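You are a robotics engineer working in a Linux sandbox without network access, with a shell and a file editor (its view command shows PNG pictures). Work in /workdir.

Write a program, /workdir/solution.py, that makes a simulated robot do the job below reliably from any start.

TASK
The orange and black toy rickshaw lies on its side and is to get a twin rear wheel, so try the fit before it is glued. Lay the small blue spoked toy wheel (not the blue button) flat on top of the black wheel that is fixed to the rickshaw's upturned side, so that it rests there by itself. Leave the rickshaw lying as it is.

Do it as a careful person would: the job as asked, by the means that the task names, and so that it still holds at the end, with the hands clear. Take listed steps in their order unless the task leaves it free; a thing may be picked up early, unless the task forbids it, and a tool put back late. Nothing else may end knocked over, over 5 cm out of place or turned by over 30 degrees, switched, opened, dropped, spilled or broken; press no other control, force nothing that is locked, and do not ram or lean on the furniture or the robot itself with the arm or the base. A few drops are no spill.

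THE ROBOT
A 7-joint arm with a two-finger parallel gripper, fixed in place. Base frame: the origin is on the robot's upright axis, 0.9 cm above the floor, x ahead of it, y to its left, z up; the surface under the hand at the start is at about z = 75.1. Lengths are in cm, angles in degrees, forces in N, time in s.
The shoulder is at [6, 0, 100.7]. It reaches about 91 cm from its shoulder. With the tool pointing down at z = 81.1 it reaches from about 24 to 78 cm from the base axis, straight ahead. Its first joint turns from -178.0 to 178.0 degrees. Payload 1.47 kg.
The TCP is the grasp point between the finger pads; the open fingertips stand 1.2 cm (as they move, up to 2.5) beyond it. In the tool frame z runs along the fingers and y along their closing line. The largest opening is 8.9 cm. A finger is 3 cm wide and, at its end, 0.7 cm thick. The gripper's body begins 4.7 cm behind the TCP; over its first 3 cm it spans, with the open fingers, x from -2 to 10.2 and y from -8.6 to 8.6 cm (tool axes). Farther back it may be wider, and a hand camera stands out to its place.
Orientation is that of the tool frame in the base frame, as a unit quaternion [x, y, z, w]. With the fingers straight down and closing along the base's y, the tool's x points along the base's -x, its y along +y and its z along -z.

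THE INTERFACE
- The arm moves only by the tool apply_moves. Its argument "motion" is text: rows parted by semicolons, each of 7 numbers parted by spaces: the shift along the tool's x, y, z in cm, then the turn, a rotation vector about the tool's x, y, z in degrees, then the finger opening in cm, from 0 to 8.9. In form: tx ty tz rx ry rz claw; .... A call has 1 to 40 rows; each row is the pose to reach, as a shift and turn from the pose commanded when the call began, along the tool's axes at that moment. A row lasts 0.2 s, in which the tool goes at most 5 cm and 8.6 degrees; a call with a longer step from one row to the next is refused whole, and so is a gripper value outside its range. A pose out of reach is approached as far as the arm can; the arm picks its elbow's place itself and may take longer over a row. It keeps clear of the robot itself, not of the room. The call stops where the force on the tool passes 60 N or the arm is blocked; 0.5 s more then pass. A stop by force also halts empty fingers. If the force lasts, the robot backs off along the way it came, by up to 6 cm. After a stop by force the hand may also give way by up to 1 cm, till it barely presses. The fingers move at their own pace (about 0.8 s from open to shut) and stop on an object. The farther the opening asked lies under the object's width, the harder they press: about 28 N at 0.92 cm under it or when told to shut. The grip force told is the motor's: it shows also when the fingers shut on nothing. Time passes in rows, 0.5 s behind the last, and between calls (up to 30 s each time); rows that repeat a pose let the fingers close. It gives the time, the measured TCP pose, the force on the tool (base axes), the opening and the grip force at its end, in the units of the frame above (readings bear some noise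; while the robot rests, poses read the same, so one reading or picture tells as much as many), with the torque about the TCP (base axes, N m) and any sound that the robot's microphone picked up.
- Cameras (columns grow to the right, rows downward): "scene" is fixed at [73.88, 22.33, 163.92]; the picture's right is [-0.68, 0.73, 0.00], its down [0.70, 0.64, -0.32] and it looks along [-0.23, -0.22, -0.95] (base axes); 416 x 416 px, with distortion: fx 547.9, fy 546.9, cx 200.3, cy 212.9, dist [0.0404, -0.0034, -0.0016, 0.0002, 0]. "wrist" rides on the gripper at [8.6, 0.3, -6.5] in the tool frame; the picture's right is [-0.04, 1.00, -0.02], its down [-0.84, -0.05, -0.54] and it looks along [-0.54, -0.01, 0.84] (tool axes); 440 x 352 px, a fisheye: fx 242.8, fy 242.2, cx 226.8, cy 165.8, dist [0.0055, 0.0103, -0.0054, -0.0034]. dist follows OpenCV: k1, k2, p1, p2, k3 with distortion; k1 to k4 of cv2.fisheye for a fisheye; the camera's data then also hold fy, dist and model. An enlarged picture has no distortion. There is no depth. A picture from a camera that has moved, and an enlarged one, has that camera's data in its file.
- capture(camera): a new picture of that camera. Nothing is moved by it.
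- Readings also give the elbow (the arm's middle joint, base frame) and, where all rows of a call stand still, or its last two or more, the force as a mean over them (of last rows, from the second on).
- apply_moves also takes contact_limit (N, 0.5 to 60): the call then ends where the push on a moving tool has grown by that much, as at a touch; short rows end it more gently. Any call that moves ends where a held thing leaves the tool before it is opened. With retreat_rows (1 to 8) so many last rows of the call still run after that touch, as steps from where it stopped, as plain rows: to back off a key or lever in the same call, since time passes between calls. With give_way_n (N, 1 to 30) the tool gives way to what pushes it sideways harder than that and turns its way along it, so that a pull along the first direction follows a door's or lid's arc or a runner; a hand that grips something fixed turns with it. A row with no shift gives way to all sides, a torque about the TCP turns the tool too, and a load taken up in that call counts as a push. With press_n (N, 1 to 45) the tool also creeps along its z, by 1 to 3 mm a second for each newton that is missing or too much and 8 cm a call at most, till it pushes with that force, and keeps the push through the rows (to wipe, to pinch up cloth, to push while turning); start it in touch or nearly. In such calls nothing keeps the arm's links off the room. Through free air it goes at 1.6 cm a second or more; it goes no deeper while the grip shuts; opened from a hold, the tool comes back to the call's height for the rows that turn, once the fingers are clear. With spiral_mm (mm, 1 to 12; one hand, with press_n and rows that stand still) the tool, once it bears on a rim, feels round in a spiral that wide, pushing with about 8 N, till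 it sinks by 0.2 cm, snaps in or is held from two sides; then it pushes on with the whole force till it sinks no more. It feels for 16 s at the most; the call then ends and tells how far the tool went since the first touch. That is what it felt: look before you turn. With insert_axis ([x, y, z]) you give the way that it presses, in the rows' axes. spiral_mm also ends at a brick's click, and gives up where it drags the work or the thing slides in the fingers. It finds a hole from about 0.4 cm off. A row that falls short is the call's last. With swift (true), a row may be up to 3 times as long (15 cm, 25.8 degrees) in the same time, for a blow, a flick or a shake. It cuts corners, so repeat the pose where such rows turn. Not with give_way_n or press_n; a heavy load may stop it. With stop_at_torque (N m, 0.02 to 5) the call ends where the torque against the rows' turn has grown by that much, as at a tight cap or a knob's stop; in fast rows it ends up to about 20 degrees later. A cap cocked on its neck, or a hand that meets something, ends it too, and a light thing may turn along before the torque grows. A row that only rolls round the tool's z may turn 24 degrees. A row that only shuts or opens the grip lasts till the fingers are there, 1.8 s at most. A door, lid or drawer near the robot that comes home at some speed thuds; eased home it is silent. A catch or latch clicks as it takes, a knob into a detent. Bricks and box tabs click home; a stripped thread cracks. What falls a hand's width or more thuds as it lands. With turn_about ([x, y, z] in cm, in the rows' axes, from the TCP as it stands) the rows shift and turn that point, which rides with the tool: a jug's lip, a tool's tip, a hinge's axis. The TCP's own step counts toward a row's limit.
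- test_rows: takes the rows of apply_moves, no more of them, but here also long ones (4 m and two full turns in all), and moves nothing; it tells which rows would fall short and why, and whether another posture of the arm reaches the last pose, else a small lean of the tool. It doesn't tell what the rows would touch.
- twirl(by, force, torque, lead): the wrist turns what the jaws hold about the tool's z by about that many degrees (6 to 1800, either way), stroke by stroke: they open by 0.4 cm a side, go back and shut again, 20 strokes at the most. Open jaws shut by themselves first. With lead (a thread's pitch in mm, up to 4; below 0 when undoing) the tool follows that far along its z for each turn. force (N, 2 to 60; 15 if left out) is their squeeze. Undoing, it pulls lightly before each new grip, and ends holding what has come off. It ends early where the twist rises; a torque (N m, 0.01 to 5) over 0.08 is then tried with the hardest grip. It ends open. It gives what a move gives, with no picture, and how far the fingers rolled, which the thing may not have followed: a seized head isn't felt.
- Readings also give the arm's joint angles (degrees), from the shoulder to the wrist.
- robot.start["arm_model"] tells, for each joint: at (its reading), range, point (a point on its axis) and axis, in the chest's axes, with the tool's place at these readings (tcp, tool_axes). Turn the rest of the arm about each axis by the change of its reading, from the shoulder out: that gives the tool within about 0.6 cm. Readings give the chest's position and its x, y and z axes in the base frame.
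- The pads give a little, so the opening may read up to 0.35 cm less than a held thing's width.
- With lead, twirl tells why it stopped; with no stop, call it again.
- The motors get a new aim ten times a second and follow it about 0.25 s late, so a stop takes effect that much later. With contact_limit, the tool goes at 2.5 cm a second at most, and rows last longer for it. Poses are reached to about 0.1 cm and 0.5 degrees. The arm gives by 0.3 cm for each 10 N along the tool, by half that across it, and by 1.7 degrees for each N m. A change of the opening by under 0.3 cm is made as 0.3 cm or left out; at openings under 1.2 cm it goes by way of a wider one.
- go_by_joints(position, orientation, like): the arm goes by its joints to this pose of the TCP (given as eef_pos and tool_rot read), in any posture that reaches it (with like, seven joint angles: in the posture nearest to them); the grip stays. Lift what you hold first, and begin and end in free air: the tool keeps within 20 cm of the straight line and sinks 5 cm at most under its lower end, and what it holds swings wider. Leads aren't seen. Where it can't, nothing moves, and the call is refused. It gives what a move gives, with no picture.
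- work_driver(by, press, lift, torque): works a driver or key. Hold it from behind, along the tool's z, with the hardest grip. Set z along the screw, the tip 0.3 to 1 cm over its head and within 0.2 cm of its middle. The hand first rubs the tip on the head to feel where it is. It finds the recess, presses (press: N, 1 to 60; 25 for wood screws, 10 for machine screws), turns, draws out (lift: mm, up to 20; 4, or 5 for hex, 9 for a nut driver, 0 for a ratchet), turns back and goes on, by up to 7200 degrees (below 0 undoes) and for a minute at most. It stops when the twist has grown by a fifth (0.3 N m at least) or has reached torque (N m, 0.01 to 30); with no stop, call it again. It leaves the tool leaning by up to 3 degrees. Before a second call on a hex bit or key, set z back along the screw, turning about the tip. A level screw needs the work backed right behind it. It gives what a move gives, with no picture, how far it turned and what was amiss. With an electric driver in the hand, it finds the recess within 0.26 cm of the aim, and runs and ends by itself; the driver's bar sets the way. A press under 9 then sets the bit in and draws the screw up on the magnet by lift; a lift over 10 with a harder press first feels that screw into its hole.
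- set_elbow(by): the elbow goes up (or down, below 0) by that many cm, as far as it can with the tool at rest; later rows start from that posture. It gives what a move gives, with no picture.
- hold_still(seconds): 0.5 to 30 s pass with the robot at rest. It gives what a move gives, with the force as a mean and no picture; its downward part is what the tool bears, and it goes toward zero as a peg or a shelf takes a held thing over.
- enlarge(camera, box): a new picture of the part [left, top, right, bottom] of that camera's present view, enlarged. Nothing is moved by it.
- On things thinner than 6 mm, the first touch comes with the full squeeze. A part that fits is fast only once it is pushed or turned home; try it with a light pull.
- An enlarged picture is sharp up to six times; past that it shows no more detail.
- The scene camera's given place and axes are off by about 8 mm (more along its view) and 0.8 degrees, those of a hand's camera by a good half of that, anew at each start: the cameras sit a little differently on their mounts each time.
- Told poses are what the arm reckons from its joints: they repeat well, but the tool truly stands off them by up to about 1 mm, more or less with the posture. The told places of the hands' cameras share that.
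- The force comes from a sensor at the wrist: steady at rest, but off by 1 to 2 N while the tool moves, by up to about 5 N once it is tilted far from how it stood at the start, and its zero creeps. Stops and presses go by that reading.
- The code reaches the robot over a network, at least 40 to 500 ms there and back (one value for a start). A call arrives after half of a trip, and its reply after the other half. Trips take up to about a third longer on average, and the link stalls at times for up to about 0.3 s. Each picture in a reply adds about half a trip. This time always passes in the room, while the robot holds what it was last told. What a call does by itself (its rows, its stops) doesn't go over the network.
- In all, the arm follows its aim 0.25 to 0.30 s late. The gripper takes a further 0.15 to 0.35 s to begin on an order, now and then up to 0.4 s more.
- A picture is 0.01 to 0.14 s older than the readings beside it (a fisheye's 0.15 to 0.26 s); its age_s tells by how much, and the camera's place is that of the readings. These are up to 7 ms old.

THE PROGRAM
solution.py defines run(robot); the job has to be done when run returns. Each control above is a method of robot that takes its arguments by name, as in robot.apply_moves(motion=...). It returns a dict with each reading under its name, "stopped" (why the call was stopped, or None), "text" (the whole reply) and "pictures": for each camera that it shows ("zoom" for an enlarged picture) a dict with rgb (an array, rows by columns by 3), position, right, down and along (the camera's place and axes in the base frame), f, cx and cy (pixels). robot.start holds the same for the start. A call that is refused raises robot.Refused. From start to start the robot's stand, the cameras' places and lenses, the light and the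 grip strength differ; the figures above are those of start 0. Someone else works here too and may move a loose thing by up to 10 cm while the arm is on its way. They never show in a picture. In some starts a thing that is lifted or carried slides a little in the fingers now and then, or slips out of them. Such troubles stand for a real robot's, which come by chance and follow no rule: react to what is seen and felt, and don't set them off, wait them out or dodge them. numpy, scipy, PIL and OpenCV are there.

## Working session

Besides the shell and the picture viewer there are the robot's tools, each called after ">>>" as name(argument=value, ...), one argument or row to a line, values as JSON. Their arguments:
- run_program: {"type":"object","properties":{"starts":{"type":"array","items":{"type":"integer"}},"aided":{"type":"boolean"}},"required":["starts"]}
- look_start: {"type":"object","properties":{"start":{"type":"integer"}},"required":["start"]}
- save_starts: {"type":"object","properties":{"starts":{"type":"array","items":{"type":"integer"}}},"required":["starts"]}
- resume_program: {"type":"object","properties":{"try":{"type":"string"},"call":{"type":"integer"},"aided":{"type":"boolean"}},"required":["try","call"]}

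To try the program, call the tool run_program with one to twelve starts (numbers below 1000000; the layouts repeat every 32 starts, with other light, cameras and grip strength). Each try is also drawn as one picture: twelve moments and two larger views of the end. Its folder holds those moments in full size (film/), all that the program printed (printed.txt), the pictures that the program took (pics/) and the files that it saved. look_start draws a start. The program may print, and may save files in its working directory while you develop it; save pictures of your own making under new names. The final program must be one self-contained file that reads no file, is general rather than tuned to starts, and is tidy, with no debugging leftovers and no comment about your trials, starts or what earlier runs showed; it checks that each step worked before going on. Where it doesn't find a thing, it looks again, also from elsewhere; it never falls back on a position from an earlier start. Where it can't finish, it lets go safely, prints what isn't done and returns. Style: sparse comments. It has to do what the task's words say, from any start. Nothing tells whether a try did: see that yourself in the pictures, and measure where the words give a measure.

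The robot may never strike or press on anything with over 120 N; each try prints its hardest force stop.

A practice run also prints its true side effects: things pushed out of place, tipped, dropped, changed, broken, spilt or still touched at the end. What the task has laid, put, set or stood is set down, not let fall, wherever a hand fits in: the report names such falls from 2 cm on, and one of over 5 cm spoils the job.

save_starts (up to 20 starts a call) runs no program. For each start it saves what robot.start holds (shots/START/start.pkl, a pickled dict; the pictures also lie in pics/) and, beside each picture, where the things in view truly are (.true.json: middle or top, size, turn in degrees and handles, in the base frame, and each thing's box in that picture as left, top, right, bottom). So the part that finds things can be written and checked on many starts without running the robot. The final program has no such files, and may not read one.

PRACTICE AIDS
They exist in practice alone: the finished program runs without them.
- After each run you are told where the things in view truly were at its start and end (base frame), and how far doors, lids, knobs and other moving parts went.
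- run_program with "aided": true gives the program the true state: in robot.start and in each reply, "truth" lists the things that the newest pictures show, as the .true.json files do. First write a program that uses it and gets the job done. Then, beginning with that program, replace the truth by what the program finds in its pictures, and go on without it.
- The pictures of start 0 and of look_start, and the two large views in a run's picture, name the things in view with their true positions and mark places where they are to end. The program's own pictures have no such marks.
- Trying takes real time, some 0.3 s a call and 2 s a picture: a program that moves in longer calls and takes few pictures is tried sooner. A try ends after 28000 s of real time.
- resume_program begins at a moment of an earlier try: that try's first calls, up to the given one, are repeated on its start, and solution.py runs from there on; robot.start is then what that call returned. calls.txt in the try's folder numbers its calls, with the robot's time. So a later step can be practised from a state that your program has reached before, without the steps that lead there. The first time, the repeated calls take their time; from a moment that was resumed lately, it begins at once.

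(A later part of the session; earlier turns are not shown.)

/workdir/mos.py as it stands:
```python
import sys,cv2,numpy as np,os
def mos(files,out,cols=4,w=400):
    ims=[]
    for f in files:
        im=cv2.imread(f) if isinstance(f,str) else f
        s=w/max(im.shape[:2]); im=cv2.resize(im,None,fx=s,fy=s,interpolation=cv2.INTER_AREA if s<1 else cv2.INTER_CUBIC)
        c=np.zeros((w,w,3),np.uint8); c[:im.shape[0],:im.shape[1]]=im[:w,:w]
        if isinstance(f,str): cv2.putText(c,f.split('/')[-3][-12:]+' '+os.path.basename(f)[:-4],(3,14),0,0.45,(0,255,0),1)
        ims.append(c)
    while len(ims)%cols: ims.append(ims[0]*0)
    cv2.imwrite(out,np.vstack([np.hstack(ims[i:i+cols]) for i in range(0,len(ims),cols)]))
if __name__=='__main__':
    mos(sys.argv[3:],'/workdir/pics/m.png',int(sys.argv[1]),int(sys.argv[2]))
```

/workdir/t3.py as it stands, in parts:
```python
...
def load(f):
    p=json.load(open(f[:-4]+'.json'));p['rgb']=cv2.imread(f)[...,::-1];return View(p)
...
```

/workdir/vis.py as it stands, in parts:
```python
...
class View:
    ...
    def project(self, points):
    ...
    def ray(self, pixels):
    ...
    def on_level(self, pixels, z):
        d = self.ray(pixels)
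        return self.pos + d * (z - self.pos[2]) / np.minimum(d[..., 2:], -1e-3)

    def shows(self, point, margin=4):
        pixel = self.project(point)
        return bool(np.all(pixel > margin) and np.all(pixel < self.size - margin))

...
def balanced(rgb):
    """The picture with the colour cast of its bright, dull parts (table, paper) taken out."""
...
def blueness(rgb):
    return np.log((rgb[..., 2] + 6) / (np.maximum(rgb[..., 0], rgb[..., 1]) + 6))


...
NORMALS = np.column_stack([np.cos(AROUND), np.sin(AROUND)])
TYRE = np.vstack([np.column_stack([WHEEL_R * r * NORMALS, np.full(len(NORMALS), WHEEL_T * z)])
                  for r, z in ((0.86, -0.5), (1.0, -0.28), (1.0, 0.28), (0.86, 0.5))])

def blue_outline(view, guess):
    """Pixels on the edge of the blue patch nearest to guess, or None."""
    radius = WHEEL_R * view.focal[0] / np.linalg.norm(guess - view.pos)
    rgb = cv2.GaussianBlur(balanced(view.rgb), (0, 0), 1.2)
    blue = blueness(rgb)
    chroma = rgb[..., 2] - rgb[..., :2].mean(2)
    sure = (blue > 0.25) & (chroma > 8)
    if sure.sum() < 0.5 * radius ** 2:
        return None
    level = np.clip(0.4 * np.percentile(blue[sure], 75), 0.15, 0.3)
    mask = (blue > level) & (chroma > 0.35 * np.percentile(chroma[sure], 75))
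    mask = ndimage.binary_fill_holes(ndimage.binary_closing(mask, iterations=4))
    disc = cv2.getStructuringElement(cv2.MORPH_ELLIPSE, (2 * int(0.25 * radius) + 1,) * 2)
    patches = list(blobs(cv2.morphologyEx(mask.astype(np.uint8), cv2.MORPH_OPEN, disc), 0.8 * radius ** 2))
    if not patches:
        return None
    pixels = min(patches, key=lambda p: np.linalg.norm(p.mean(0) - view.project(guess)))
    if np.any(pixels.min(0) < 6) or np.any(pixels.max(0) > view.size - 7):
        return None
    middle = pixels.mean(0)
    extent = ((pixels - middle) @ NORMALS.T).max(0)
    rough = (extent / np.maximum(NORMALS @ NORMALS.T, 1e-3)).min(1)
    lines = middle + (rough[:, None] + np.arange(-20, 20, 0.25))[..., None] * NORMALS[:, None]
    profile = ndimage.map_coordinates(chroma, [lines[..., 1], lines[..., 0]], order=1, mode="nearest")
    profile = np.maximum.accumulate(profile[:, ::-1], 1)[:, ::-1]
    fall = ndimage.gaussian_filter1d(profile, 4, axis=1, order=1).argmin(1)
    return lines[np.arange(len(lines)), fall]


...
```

>>> run_program(
  starts=[0,1,2,3],
  aided=true,
)

```text
start 0: the program ran to its end; ended at 2694 s after 2005 calls; force stops 0; side effects: none; picture: runs/010_start0/film.png
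truly, at the start (base frame, cm): toy wheel middle [51.8, 8.9, 75.4], turned -84.0 degrees; toy wheel middle [82.0, 10.0, 79.9], turned -74.0 degrees; sponge middle [52.6, 41.5, 76.8]; wooden plaque middle [65.6, 43.1, 75.7], turned -101.0 degrees
truly, at the end (base frame, cm): toy wheel middle [51.0, 22.1, 76.0], turned -144.0 degrees; toy wheel middle [82.0, 10.0, 79.9], turned -74.0 degrees; glue gun middle [70.6, -17.7, 77.3], turned 14.0 degrees; glue gun trigger middle [69.2, -19.5, 77.2], slid to -0.0 (shut 0.0, open 1.4); rear axle middle [67.1, -39.3, 76.3], turned to 0.0 degrees (shut 0.0, open 360.0); glue gun stand middle [77.1, -18.9, 78.1], turned to 0.0 degrees (shut 0.0, open 80.0); yellow paint jar middle [76.2, -13.1, 77.0], turned -144.0 degrees; toy truck middle [68.3, -42.7, 77.6], turned -72.0 degrees; red paint jar middle [76.6, -9.9, 77.0], turned -112.0 degrees; clay saucer middle [79.4, -20.7, 75.8], turned -84.0 degrees; blue paint jar middle [79.3, -12.2, 77.0], turned -154.0 degrees; glue gun cord middle [66.7, -45.8, 75.8]; front axle middle [69.3, -45.8, 76.3], turned to 0.0 degrees (shut 0.0, open 360.0); orange paint jar middle [79.9, -9.0, 77.0], turned -119.0 degrees; green paint jar middle [82.3, -11.1, 77.0], turned -146.0 degrees; toy wheel middle [75.3, 0.7, 75.4], turned -84.0 degrees
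truly, parts that move: glue gun trigger slides from 0 (shut) to 14 (open) mm: -0 at the start, -0 to -0 on the way, -0 at the end; glue gun stand turns from 0 (shut) to 80 (open) degrees: 0 at the start, 0 to 0 on the way, 0 at the end; rear axle turns from 0 (shut) to 360 (open) degrees: 0 at the start, 0 to 0 on the way, 0 at the end; front axle turns from 0 (shut) to 360 (open) degrees: 0 at the start, 0 to 0 on the way, 0 at the end; steel box lid turns from 0 (shut) to 105 (open) degrees: -0 at the start, -0 to -0 on the way, -0 at the end
Not done: the blue wheel is not laid on the black wheel (the blue spoked wheel was not found).

start 1: the program ran to its end; ended at 417 s after 293 calls; force stops 0; side effects: none; picture: runs/010_start1/film.png
truly, at the start (base frame, cm): toy wheel middle [51.6, 10.4, 77.2], turned -83.0 degrees; toy wheel middle [81.8, 11.7, 81.7], turned -73.0 degrees; rear axle middle [67.2, -37.7, 78.1], turned to 0.0 degrees (shut 0.0, open 360.0); glue gun middle [70.5, -16.1, 79.1], turned 14.0 degrees; toy truck middle [68.3, -41.1, 79.4], turned -71.0 degrees; glue gun trigger middle [69.2, -17.9, 79.0], slid to -0.0 (shut 0.0, open 1.4); glue gun cord middle [66.6, -44.0, 77.6]; glue gun stand middle [77.0, -17.2, 79.9], turned to 0.0 degrees (shut 0.0, open 80.0); yellow paint jar middle [76.1, -11.5, 78.8], turned -143.0 degrees; clay saucer middle [79.4, -19.0, 77.6], turned -83.0 degrees; clay pot middle [72.4, -54.6, 80.4], turned -83.0 degrees; red paint jar middle [76.5, -8.3, 78.8], turned -111.0 degrees; blue paint jar middle [79.3, -10.5, 78.8], turned -153.0 degrees; ceramic tile middle [82.1, -38.8, 77.3], turned -88.0 degrees
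truly, at the end (base frame, cm): toy wheel middle [51.9, 21.8, 77.2], turned -145.0 degrees; toy wheel middle [81.8, 11.7, 81.7], turned -73.0 degrees; sponge middle [52.8, 45.2, 78.5]; wooden plaque middle [65.0, 47.5, 77.5], turned -82.0 degrees; toy wheel middle [76.1, 4.0, 77.2], turned -58.0 degrees; toy wheel middle [75.1, 2.3, 77.2], turned -83.0 degrees; newspaper middle [80.6, 12.2, 77.0], its own corners [[67.1, 28.1, 79.2], [67.8, -5.9, 77.5], [95.2, -4.6, 76.9], [93.6, 30.2, 77.3]], 100% lying open; toy rickshaw middle [84.8, 14.4, 79.4], turned 4.0 degrees; toy wheel middle [77.4, 2.5, 77.2], turned -33.0 degrees; red paint jar middle [76.5, -8.3, 78.8], turned -111.0 degrees; orange paint jar middle [79.8, -7.4, 78.8], turned -118.0 degrees; sanding block middle [52.0, 62.3, 78.4], turned -101.0 degrees; yellow paint jar middle [76.1, -11.5, 78.8], turned -143.0 degrees
truly, parts that move: rear axle turns from 0 (shut) to 360 (open) degrees: 0 at the start, 0 to 0 on the way, 0 at the end; glue gun trigger slides from 0 (shut) to 14 (open) mm: -0 at the start, -0 to -0 on the way, -0 at the end; glue gun stand turns from 0 (shut) to 80 (open) degrees: 0 at the start, 0 to 0 on the way, 0 at the end
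Test 0 1.2 new TILT new LOST new LOST new 0.04,2.54 0.05,2.52 0.07,2.58 0.06,2.53 LOST new 0.07,2.30 TILT
Test 15 1.2 new -0.89,2.65 -0.90,2.61 -0.87,2.61 -0.92,2.64 -0.91,2.65 LOST new -0.93,2.54 -0.91,2.55 -0.97,2.60 -0.94,2.56
Test 15 0.7 new -0.95,2.55 -0.95,2.57 LOST new -0.97,2.58 LOST new -0.94,2.57 -0.97,2.59 -0.95,2.57 LOST new LOST
Test 0 0.7 new 0.10,2.33 0.10,2.33 0.11,2.49 0.09,2.53 0.10,2.49 0.13,2.49 0.12,2.51 0.09,2.50 0.12,2.46 0.06,2.49
Done: the blue wheel rests on the rickshaw's black wheel.

start 2: the program ran to its end; ended at 1674 s after 1038 calls; force stops 0; side effects: none; picture: runs/010_start2/film.png
truly, at the start (base frame, cm): toy wheel middle [48.3, 8.9, 76.3], turned -90.0 degrees; toy wheel middle [78.5, 6.4, 80.8], turned -80.0 degrees; toy wheel middle [70.7, -2.0, 76.3], turned -90.0 degrees; toy wheel middle [71.9, -0.4, 76.3], turned -65.0 degrees; toy wheel middle [73.0, -2.1, 76.3], turned -40.0 degrees; sponge middle [52.5, 41.0, 77.7]; newspaper middle [77.4, 7.1, 76.1], its own corners [[65.9, 24.6, 78.4], [62.4, -9.2, 76.7], [89.7, -11.3, 76.1], [92.4, 23.4, 76.5]], 100% lying open; red paint jar middle [70.8, -12.7, 77.9], turned -118.0 degrees; glue gun trigger middle [62.3, -21.4, 78.1], slid to -0.0 (shut 0.0, open 1.4); toy rickshaw middle [81.8, 8.8, 78.6], turned -3.0 degrees; yellow paint jar middle [70.0, -15.8, 77.9], turned -150.0 degrees; glue gun middle [63.9, -19.8, 78.3], turned 7.0 degrees; glue gun stand middle [70.2, -21.7, 79.0], turned to 0.0 degrees (shut 0.0, open 80.0)
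truly, at the end (base frame, cm): toy wheel middle [49.3, 8.0, 76.3], turned -89.0 degrees; toy wheel middle [78.5, 6.4, 80.8], turned -80.0 degrees; toy wheel middle [70.7, -2.0, 76.3], turned -90.0 degrees; toy wheel middle [71.9, -0.4, 76.3], turned -65.0 degrees; toy wheel middle [73.0, -2.1, 76.3], turned -40.0 degrees; newspaper middle [77.4, 7.1, 76.1], its own corners [[65.9, 24.6, 78.4], [62.4, -9.2, 76.7], [89.7, -11.3, 76.1], [92.4, 23.4, 76.5]], 100% lying open; red paint jar middle [70.8, -12.7, 77.9], turned -118.0 degrees; toy rickshaw middle [81.8, 8.8, 78.6], turned -3.0 degrees; yellow paint jar middle [70.0, -15.8, 77.9], turned -150.0 degrees; glue gun trigger middle [62.3, -21.4, 78.1], slid to -0.0 (shut 0.0, open 1.4); orange paint jar middle [74.1, -12.2, 77.9], turned -125.0 degrees; sponge middle [52.5, 41.0, 77.7]; glue gun middle [63.9, -19.8, 78.3], turned 7.0 degrees; blue paint jar middle [73.2, -15.3, 77.9], turned -160.0 degrees; green paint jar middle [76.3, -14.6, 77.9], turned -152.0 degrees; yellow paint jar cap middle [78.0, -11.7, 76.7], turned -90.0 degrees
truly, parts that move: glue gun trigger slides from 0 (shut) to 14 (open) mm: -0 at the start, -0 to -0 on the way, -0 at the end; glue gun stand turns from 0 (shut) to 80 (open) degrees: 0 at the start, 0 to 0 on the way, 0 at the end
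Test 0 1.2 TILT TILT TILT TILT TILT TILT TILT TILT TILT TILT TILT TILT TILT TILT TILT TILT TILT TILT TILT TILT TILT TILT TILT TILT TILT TILT TILT TILT TILT TILT new TILT new TILT new 0.06,2.40 0.10,2.40 TILT TILT TILT TILT new TILT new TILT TILT TILT TILT new TILT new TILT new TILT
Test 15 1.2 new -0.94,2.65 -0.93,2.65 -0.91,2.65 -0.92,2.69 -0.92,2.61 -0.92,2.63 -0.91,2.67 -0.95,2.62 -0.90,2.65 -0.90,2.64
Test 15 0.7 new -0.92,2.61 -0.89,2.57 -0.92,2.62 -0.92,2.60 -0.92,2.63 -0.92,2.60 -0.95,2.61 -0.91,2.59 -0.90,2.63 -0.90,2.62
Test 0 0.7 new TILT new 0.09,2.40 TILT new 0.13,2.36 TILT TILT TILT new 0.04,2.43 TILT TILT TILT new 0.09,2.40 TILT new 0.04,2.41
Done: the blue wheel rests on the rickshaw's black wheel.

start 3: the program ran to its end; ended at 924 s after 520 calls; force stops 0; side effects: none; picture: runs/010_start3/film.png
truly, at the start (base frame, cm): toy wheel middle [46.7, 10.6, 75.7], turned -87.0 degrees; toy wheel middle [76.9, 9.6, 80.2], turned -77.0 degrees; toy wheel middle [69.5, 0.8, 75.7], turned -87.0 degrees; toy wheel middle [70.6, 2.5, 75.7], turned -62.0 degrees; toy wheel middle [71.8, 0.8, 75.7], turned -38.0 degrees; newspaper middle [75.8, 10.2, 75.5], its own corners [[63.5, 27.1, 77.7], [61.6, -6.8, 76.0], [89.0, -7.6, 75.4], [90.0, 27.3, 75.8]], 100% lying open; red paint jar middle [70.1, -9.9, 77.3], turned -115.0 degrees; toy rickshaw middle [80.1, 12.1, 77.9], turned 0.0 degrees; yellow paint jar middle [69.5, -13.0, 77.3], turned -147.0 degrees; orange paint jar middle [73.5, -9.2, 77.3], turned -122.0 degrees; glue gun trigger middle [62.1, -19.0, 77.5], slid to -0.0 (shut 0.0, open 1.4); blue paint jar middle [72.7, -12.3, 77.3], turned -157.0 degrees; glue gun middle [63.6, -17.3, 77.6], turned 10.0 degrees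; green paint jar middle [75.7, -11.5, 77.3], turned -149.0 degrees; yellow paint jar cap middle [77.4, -8.5, 76.1], turned -87.0 degrees; glue gun stand middle [70.0, -18.9, 78.4], turned to 0.0 degrees (shut 0.0, open 80.0)
truly, at the end (base frame, cm): toy wheel middle [46.6, 10.8, 75.7], turned -84.0 degrees; toy wheel middle [76.9, 9.6, 80.2], turned -77.0 degrees; toy wheel middle [69.5, 0.8, 75.7], turned -87.0 degrees; toy wheel middle [70.6, 2.5, 75.7], turned -62.0 degrees; toy wheel middle [71.8, 0.8, 75.7], turned -38.0 degrees; newspaper middle [75.8, 10.2, 75.5], its own corners [[63.5, 27.1, 77.7], [61.6, -6.8, 76.0], [89.0, -7.6, 75.4], [90.0, 27.3, 75.8]], 100% lying open; red paint jar middle [70.1, -9.9, 77.3], turned -115.0 degrees; toy rickshaw middle [80.1, 12.1, 77.9], turned 0.0 degrees; yellow paint jar middle [69.5, -13.0, 77.3], turned -147.0 degrees; glue gun trigger middle [62.1, -19.0, 77.5], slid to -0.0 (shut 0.0, open 1.4); orange paint jar middle [73.5, -9.2, 77.3], turned -122.0 degrees; glue gun middle [63.6, -17.3, 77.6], turned 10.0 degrees; blue paint jar middle [72.7, -12.3, 77.3], turned -157.0 degrees; green paint jar middle [75.7, -11.5, 77.3], turned -149.0 degrees; yellow paint jar cap middle [77.4, -8.5, 76.1], turned -87.0 degrees; glue gun stand middle [70.0, -18.9, 78.4], turned to 0.0 degrees (shut 0.0, open 80.0)
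truly, parts that move: glue gun trigger slides from 0 (shut) to 14 (open) mm: -0 at the start, -0 to -0 on the way, -0 at the end; glue gun stand turns from 0 (shut) to 80 (open) degrees: 0 at the start, 0 to 0 on the way, 0 at the end
Test 0 1.2 new TILT TILT new 0.01,2.35 TILT TILT TILT TILT new 0.06,2.41 TILT new 0.04,2.38 TILT TILT new 0.10,2.34 TILT TILT new 0.15,2.40
Test 15 1.2 new -0.92,2.66 -0.95,2.64 -0.92,2.64 -0.92,2.63 -0.92,2.68 -0.92,2.65 -0.94,2.65 -0.94,2.63 -0.92,2.65 -0.91,2.64
Test 15 0.7 new -0.93,2.63 -0.94,2.65 -0.93,2.66 -0.91,2.64 -0.93,2.63 -0.93,2.64 -0.91,2.65 -0.92,2.64 -0.92,2.65 -0.93,2.67
Test 0 0.7 new TILT TILT TILT new 0.11,2.37 TILT TILT new 0.06,2.36 TILT new 0.05,2.38 TILT new 0.11,2.40 TILT TILT new 0.04,2.35
Done: the blue wheel rests on the rickshaw's black wheel.
```

```bash
cd /workdir; for s in 0 1 2 3; do grep -m2 mount runs/010_start$s/log.txt; done; cat > t6.py <<'E'
from t3 import *
from mos import mos
import sys,collections
ims=[]
for s in range(4):
    d=f'runs/010_start{s}';L=open(d+'/log.txt').read().split('\n');F=sorted(glob.glob(d+'/pics/*zoom.png'),key=lambda f:int(f.split('/')[-1].split('_')[0]))
    I=[i for i,l in enumerate(L) if l.startswith('  T')]
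    print(s,len(F),len(I),collections.Counter(eval(L[i][4:])[0][2] for i in I),'left',sum('left the' in l for l in L))
    bad=[(f,i) for f,i in zip(F,I) if 'no blue' in L[i+1] or ('misfit' in L[i+1] and float(L[i+1].split('misfit')[1].split()[0])>.06)]
    for f,i in (bad[0],bad[len(bad)//2]): ims.append(f);print('  ',L[i][:40],L[i+1][:80])
mos(ims,'pics/m.png',4,330)
E
python3 t6.py
```

```text
  mount [ 0.25 -0.07  0.11] [ 0.01  0.12 -0.01] scale 1.007 [51.79  8.97 75.16] worst 0.63
  mount [ 0.35 -0.06 -0.2 ] [ 0.02  0.07 -0.01] scale 1.017 [51.78  8.97 75.37] worst 0.87
  mount [ 0.03 -0.18  0.03] [ 0.27  0.02 -0.4 ] scale 1.028 [51.58 10.42 76.97] worst 1.11
  mount [ 0.07 -0.17 -0.06] [ 0.32 -0.17 -0.4 ] scale 1.030 [51.57 10.42 77.12] worst 1.29
  mount [-0.14 -0.09 -0.02] [-0.02 -0.01  0.14] scale 0.993 [48.24  8.88 75.82] worst 0.35
  mount [ 0.01 -0.09 -0.62] [-0.05  0.    0.12] scale 1.013 [48.23  8.87 76.18] worst 1.56
  mount [-0.23 -0.01  0.01] [0.01 0.   0.06] scale 1.026 [46.62 10.66 75.8 ] worst 0.65
  mount [-0.31 -0.    0.19] [0.06 0.15 0.05] scale 1.024 [46.63 10.66 75.67] worst 0.78
0 545 545 Counter({0: 540, 90: 4, 1: 1}) left 3
     T [('wh', [51.9, -3.8, 75.4], 0), ('wh   no blue outline
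     T [('wh', [51.3, 21.3, 77.9], 0), ('wh   blue [47.68 19.81 74.4 ] tool [-3.84 -0.11  5.79] misfit 0.061 axis [-0.81 -0.
1 86 86 Counter({0: 79, 1: 7}) left 9
     T [('wh', [52.0, 22.6, 77.2], 0), ('wh   no blue outline
     T [('wh', [52.0, 22.6, 77.2], 0), ('wh   no blue outline
2 269 269 Counter({0: 269}) left 0
     T [('wh', [48.3, 8.9, 78.8], 0), ('wh'   no blue outline
     T [('wh', [48.6, 8.6, 78.9], 0), ('wh'   no blue outline
3 141 141 Counter({0: 141}) left 0
     T [('wh', [46.7, 10.7, 78.2], 0), ('wh   blue [46.33 10.53 77.75] tool [-0.25  0.1   2.8 ] misfit 0.075 axis [0.21 0.26
     T [('wh', [46.7, 10.6, 78.2], 0), ('wh   blue [46.31 10.39 77.77] tool [-0.34  0.14  2.78] misfit 0.073 axis [0.14 0.21
```

View /workdir/pics/m.png

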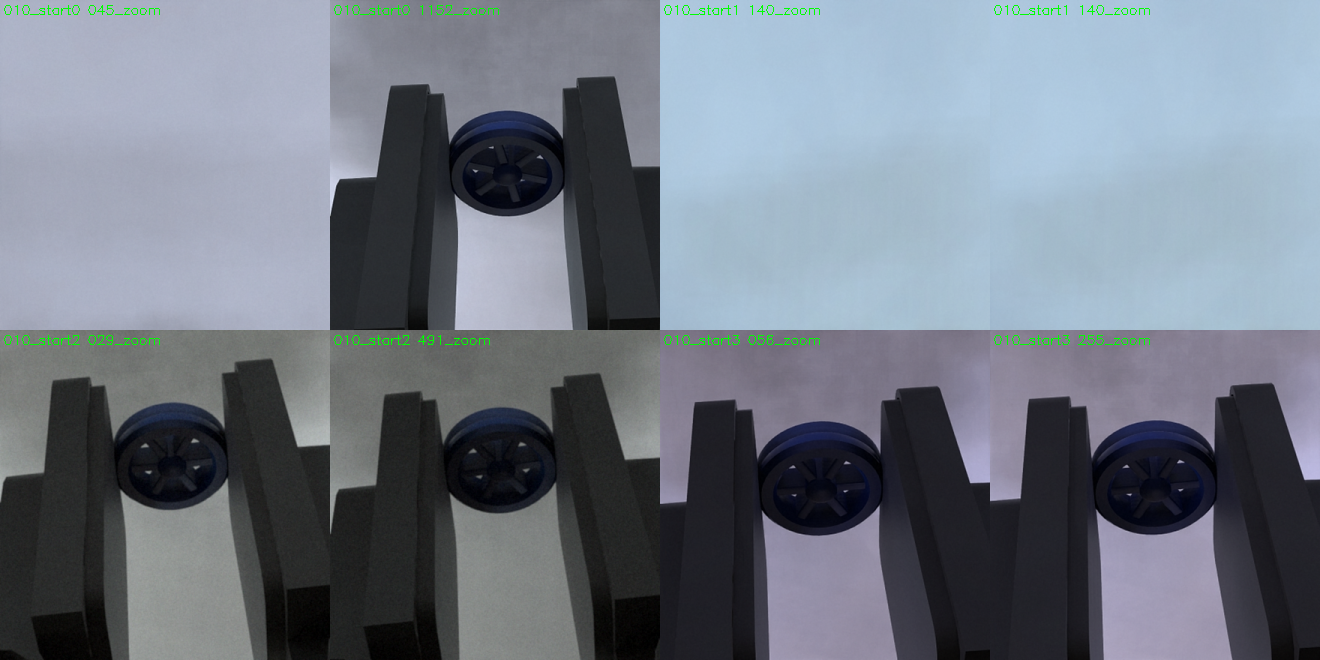

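```bash
cd /workdir; python3 - <<'E'
s=open('vis.py').read()
a=s.index('def blue_outline')
s=s[:a]+'''def outline_of(view, centre, scale):
    """For each of NORMALS, the outermost pixel of a wheel that lies flat at centre."""
    pixels = view.project(centre + scale * TYRE)
    return pixels[(pixels @ NORMALS.T).argmax(0)]


def flat_blue_wheel(view, guess, scale, within, leeway):
    """Match a flat blue wheel's outline within so many cm of guess, its size free by leeway: (score, centre)."""
    rgb = cv2.GaussianBlur(balanced(view.rgb), (0, 0), 1.3)
    blue = blueness(rgb)
    slope = np.stack(np.gradient(np.log(rgb[..., :2].mean(2) + 6) - 2 * blue)[::-1], -1)
    slope /= np.linalg.norm(slope, axis=-1, keepdims=True) + 0.04
    distance = np.linalg.norm(guess - view.pos)
    per_cm = view.focal[0] / distance
    grid = np.stack(np.meshgrid(*map(np.arange, view.size)), -1)
    weight = np.clip(cv2.blur(blue, (int(1.3 * per_cm),) * 2) / 0.15, 0, 1)
    weight *= np.linalg.norm(grid - view.project(guess), axis=-1) < within * per_cm
    shape = outline_of(view, guess, scale) - view.project(guess)
    pad = int(np.abs(shape).max() * np.exp(leeway)) + 2
    if pad > view.size.min():
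        return 0.0, guess
    slope = np.pad(slope, ((pad, pad), (pad, pad), (0, 0)))
    best = (0.0, guess)
    for size in np.exp(np.arange(-leeway, leeway + 1e-6, 0.02)):
        score = weight * sum(slope[v:v + view.size[1], u:u + view.size[0]] @ normal for (u, v), normal
                             in zip(np.rint(size * shape).astype(int) + pad, NORMALS.astype(np.float32)))
        peak = np.unravel_index(score.argmax(), score.shape)
        if score[peak] / len(NORMALS) > best[0]:
            best = (score[peak] / len(NORMALS), view.pos + view.ray(grid[peak]) * distance / size)
    score, centre = best

    lines = outline_of(view, centre, scale)[:, None] + np.arange(-4, 4.1, 0.25)[:, None] * NORMALS[:, None]
    profile = cv2.remap(rgb, lines.astype(np.float32), None, cv2.INTER_CUBIC, borderMode=cv2.BORDER_REPLICATE)
    change = np.gradient(ndimage.gaussian_filter1d(profile, 2, axis=1, mode="nearest"), axis=1)
    edge = lines[np.arange(len(lines)), (change @ [1, 1, -1.6]).argmax(1)]
    fit = least_squares(lambda at: ((outline_of(view, at, scale) - edge) * NORMALS).sum(1), centre, loss="cauchy")
    return score, fit.x
'''
open('vis.py','w').write(s)
E
cat > t7.py <<'E'
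from t3 import *
import sys,time
rng=np.random.default_rng(0)
for d,st in [('009_start0',2),('010_start0',16),('010_start1',2),('010_start2',7),('010_start3',3)]:
    d='runs/'+d;L=open(d+'/log.txt').read().split('\n');F=sorted(glob.glob(d+'/pics/*zoom.png'),key=lambda f:int(f.split('/')[-1].split('_')[0]))
    I=[i for i,l in enumerate(L) if l.startswith('  T')];out=[];neg=[];t0=time.time()
    for f,i in list(zip(F,I))[::st]:
        t=eval(L[i][4:])[0];B=np.array(t[1]);v=load(f)
        if not v.shows(B,100) or t[2]>5:
            if not v.shows(B,-50) or t[2]>5: neg.append(flat_blue_wheel(v,v.on_level([220,220],B[2]),1.02,3,.1)[0])
            continue
        w=[l for l in L[:i] if l.startswith('apply')][-1];held=1.5<float(w.split(' w ')[1].split()[0])<1.9
        s,c=flat_blue_wheel(v,B+rng.normal(0,.15,3),1.02,1,.04);out.append([held,s,*(c-B),np.linalg.norm(B-v.pos)])
    o=np.array(out);print(d,'neg',np.array(neg),'t',(time.time()-t0)/len(o))
    for h,m in (('held',o[:,0]==1),('near',(o[:,0]==0)&(o[:,5]<13.3)),('far',(o[:,0]==0)&(o[:,5]>=13.3))):
        a=o[m]
        if len(a):print('  ',h,len(a),'score',np.percentile(a[:,1],[0,50]),'mean',a[:,2:5].mean(0),'sd',a[:,2:5].std(0),'max',np.abs(a[:,2:5]-a[:,2:5].mean(0)).max(0))
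E
python3 t7.py
```

```text
runs/009_start0 neg [0.23 0.2  0.14 0.14 0.19 0.14 0.2  0.18 0.16 0.36 0.85 0.45] t 0.07334587650914345
   held 18 score [0.5  0.55] mean [-0.26 -0.08 -0.31] sd [0.11 0.04 0.09] max [0.31 0.09 0.29]
   near 5 score [0.74 0.78] mean [-0.32 -0.07 -0.34] sd [0.01 0.02 0.02] max [0.02 0.03 0.02]
   far 8 score [0.88 0.92] mean [-0.23 -0.1  -0.45] sd [0.07 0.08 0.03] max [0.15 0.2  0.05]
runs/010_start0 neg [0.63] t 0.0495992057463702
   held 2 score [0.61 0.69] mean [-0.31 -0.13 -0.22] sd [0.03 0.02 0.01] max [0.03 0.02 0.01]
   near 9 score [0.7  0.73] mean [-0.35 -0.18 -0.25] sd [0.04 0.03 0.03] max [0.09 0.06 0.06]
   far 23 score [0.87 0.92] mean [-0.3  -0.14 -0.39] sd [0.05 0.06 0.12] max [0.11 0.16 0.16]
runs/010_start1 neg [0.] t 0.050351466451372416
   held 18 score [0.7  0.77] mean [ 0.11 -0.09  0.04] sd [0.04 0.03 0.04] max [0.09 0.07 0.08]
   near 5 score [0.75 0.76] mean [ 0.08 -0.12 -0.03] sd [0.05 0.03 0.01] max [0.07 0.05 0.02]
   far 19 score [0.79 0.92] mean [ 0.09 -0.15 -0.07] sd [0.04 0.07 0.05] max [0.09 0.22 0.07]
runs/010_start2 neg [] t 0.04815991719563802
   held 12 score [0.52 0.66] mean [ 0.02 -0.09 -0.75] sd [0.08 0.04 0.06] max [0.17 0.08 0.17]
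   near 9 score [0.61 0.67] mean [-0.08 -0.11 -0.76] sd [0.05 0.04 0.05] max [0.08 0.07 0.08]
   far 18 score [0.79 0.85] mean [ 0.02 -0.06 -0.84] sd [0.12 0.06 0.1 ] max [0.18 0.11 0.16]
runs/010_start3 neg [] t 0.04564289336508893
   held 21 score [0.76 0.82] mean [0.26 0.15 0.24] sd [0.21 0.09 0.24] max [0.54 0.2  0.63]
   near 13 score [0.71 0.86] mean [0.24 0.14 0.19] sd [0.21 0.08 0.21] max [0.74 0.25 0.73]
   far 13 score [0.89 0.93] mean [0.13 0.06 0.15] sd [0.05 0.08 0.07] max [0.14 0.23 0.15]
```

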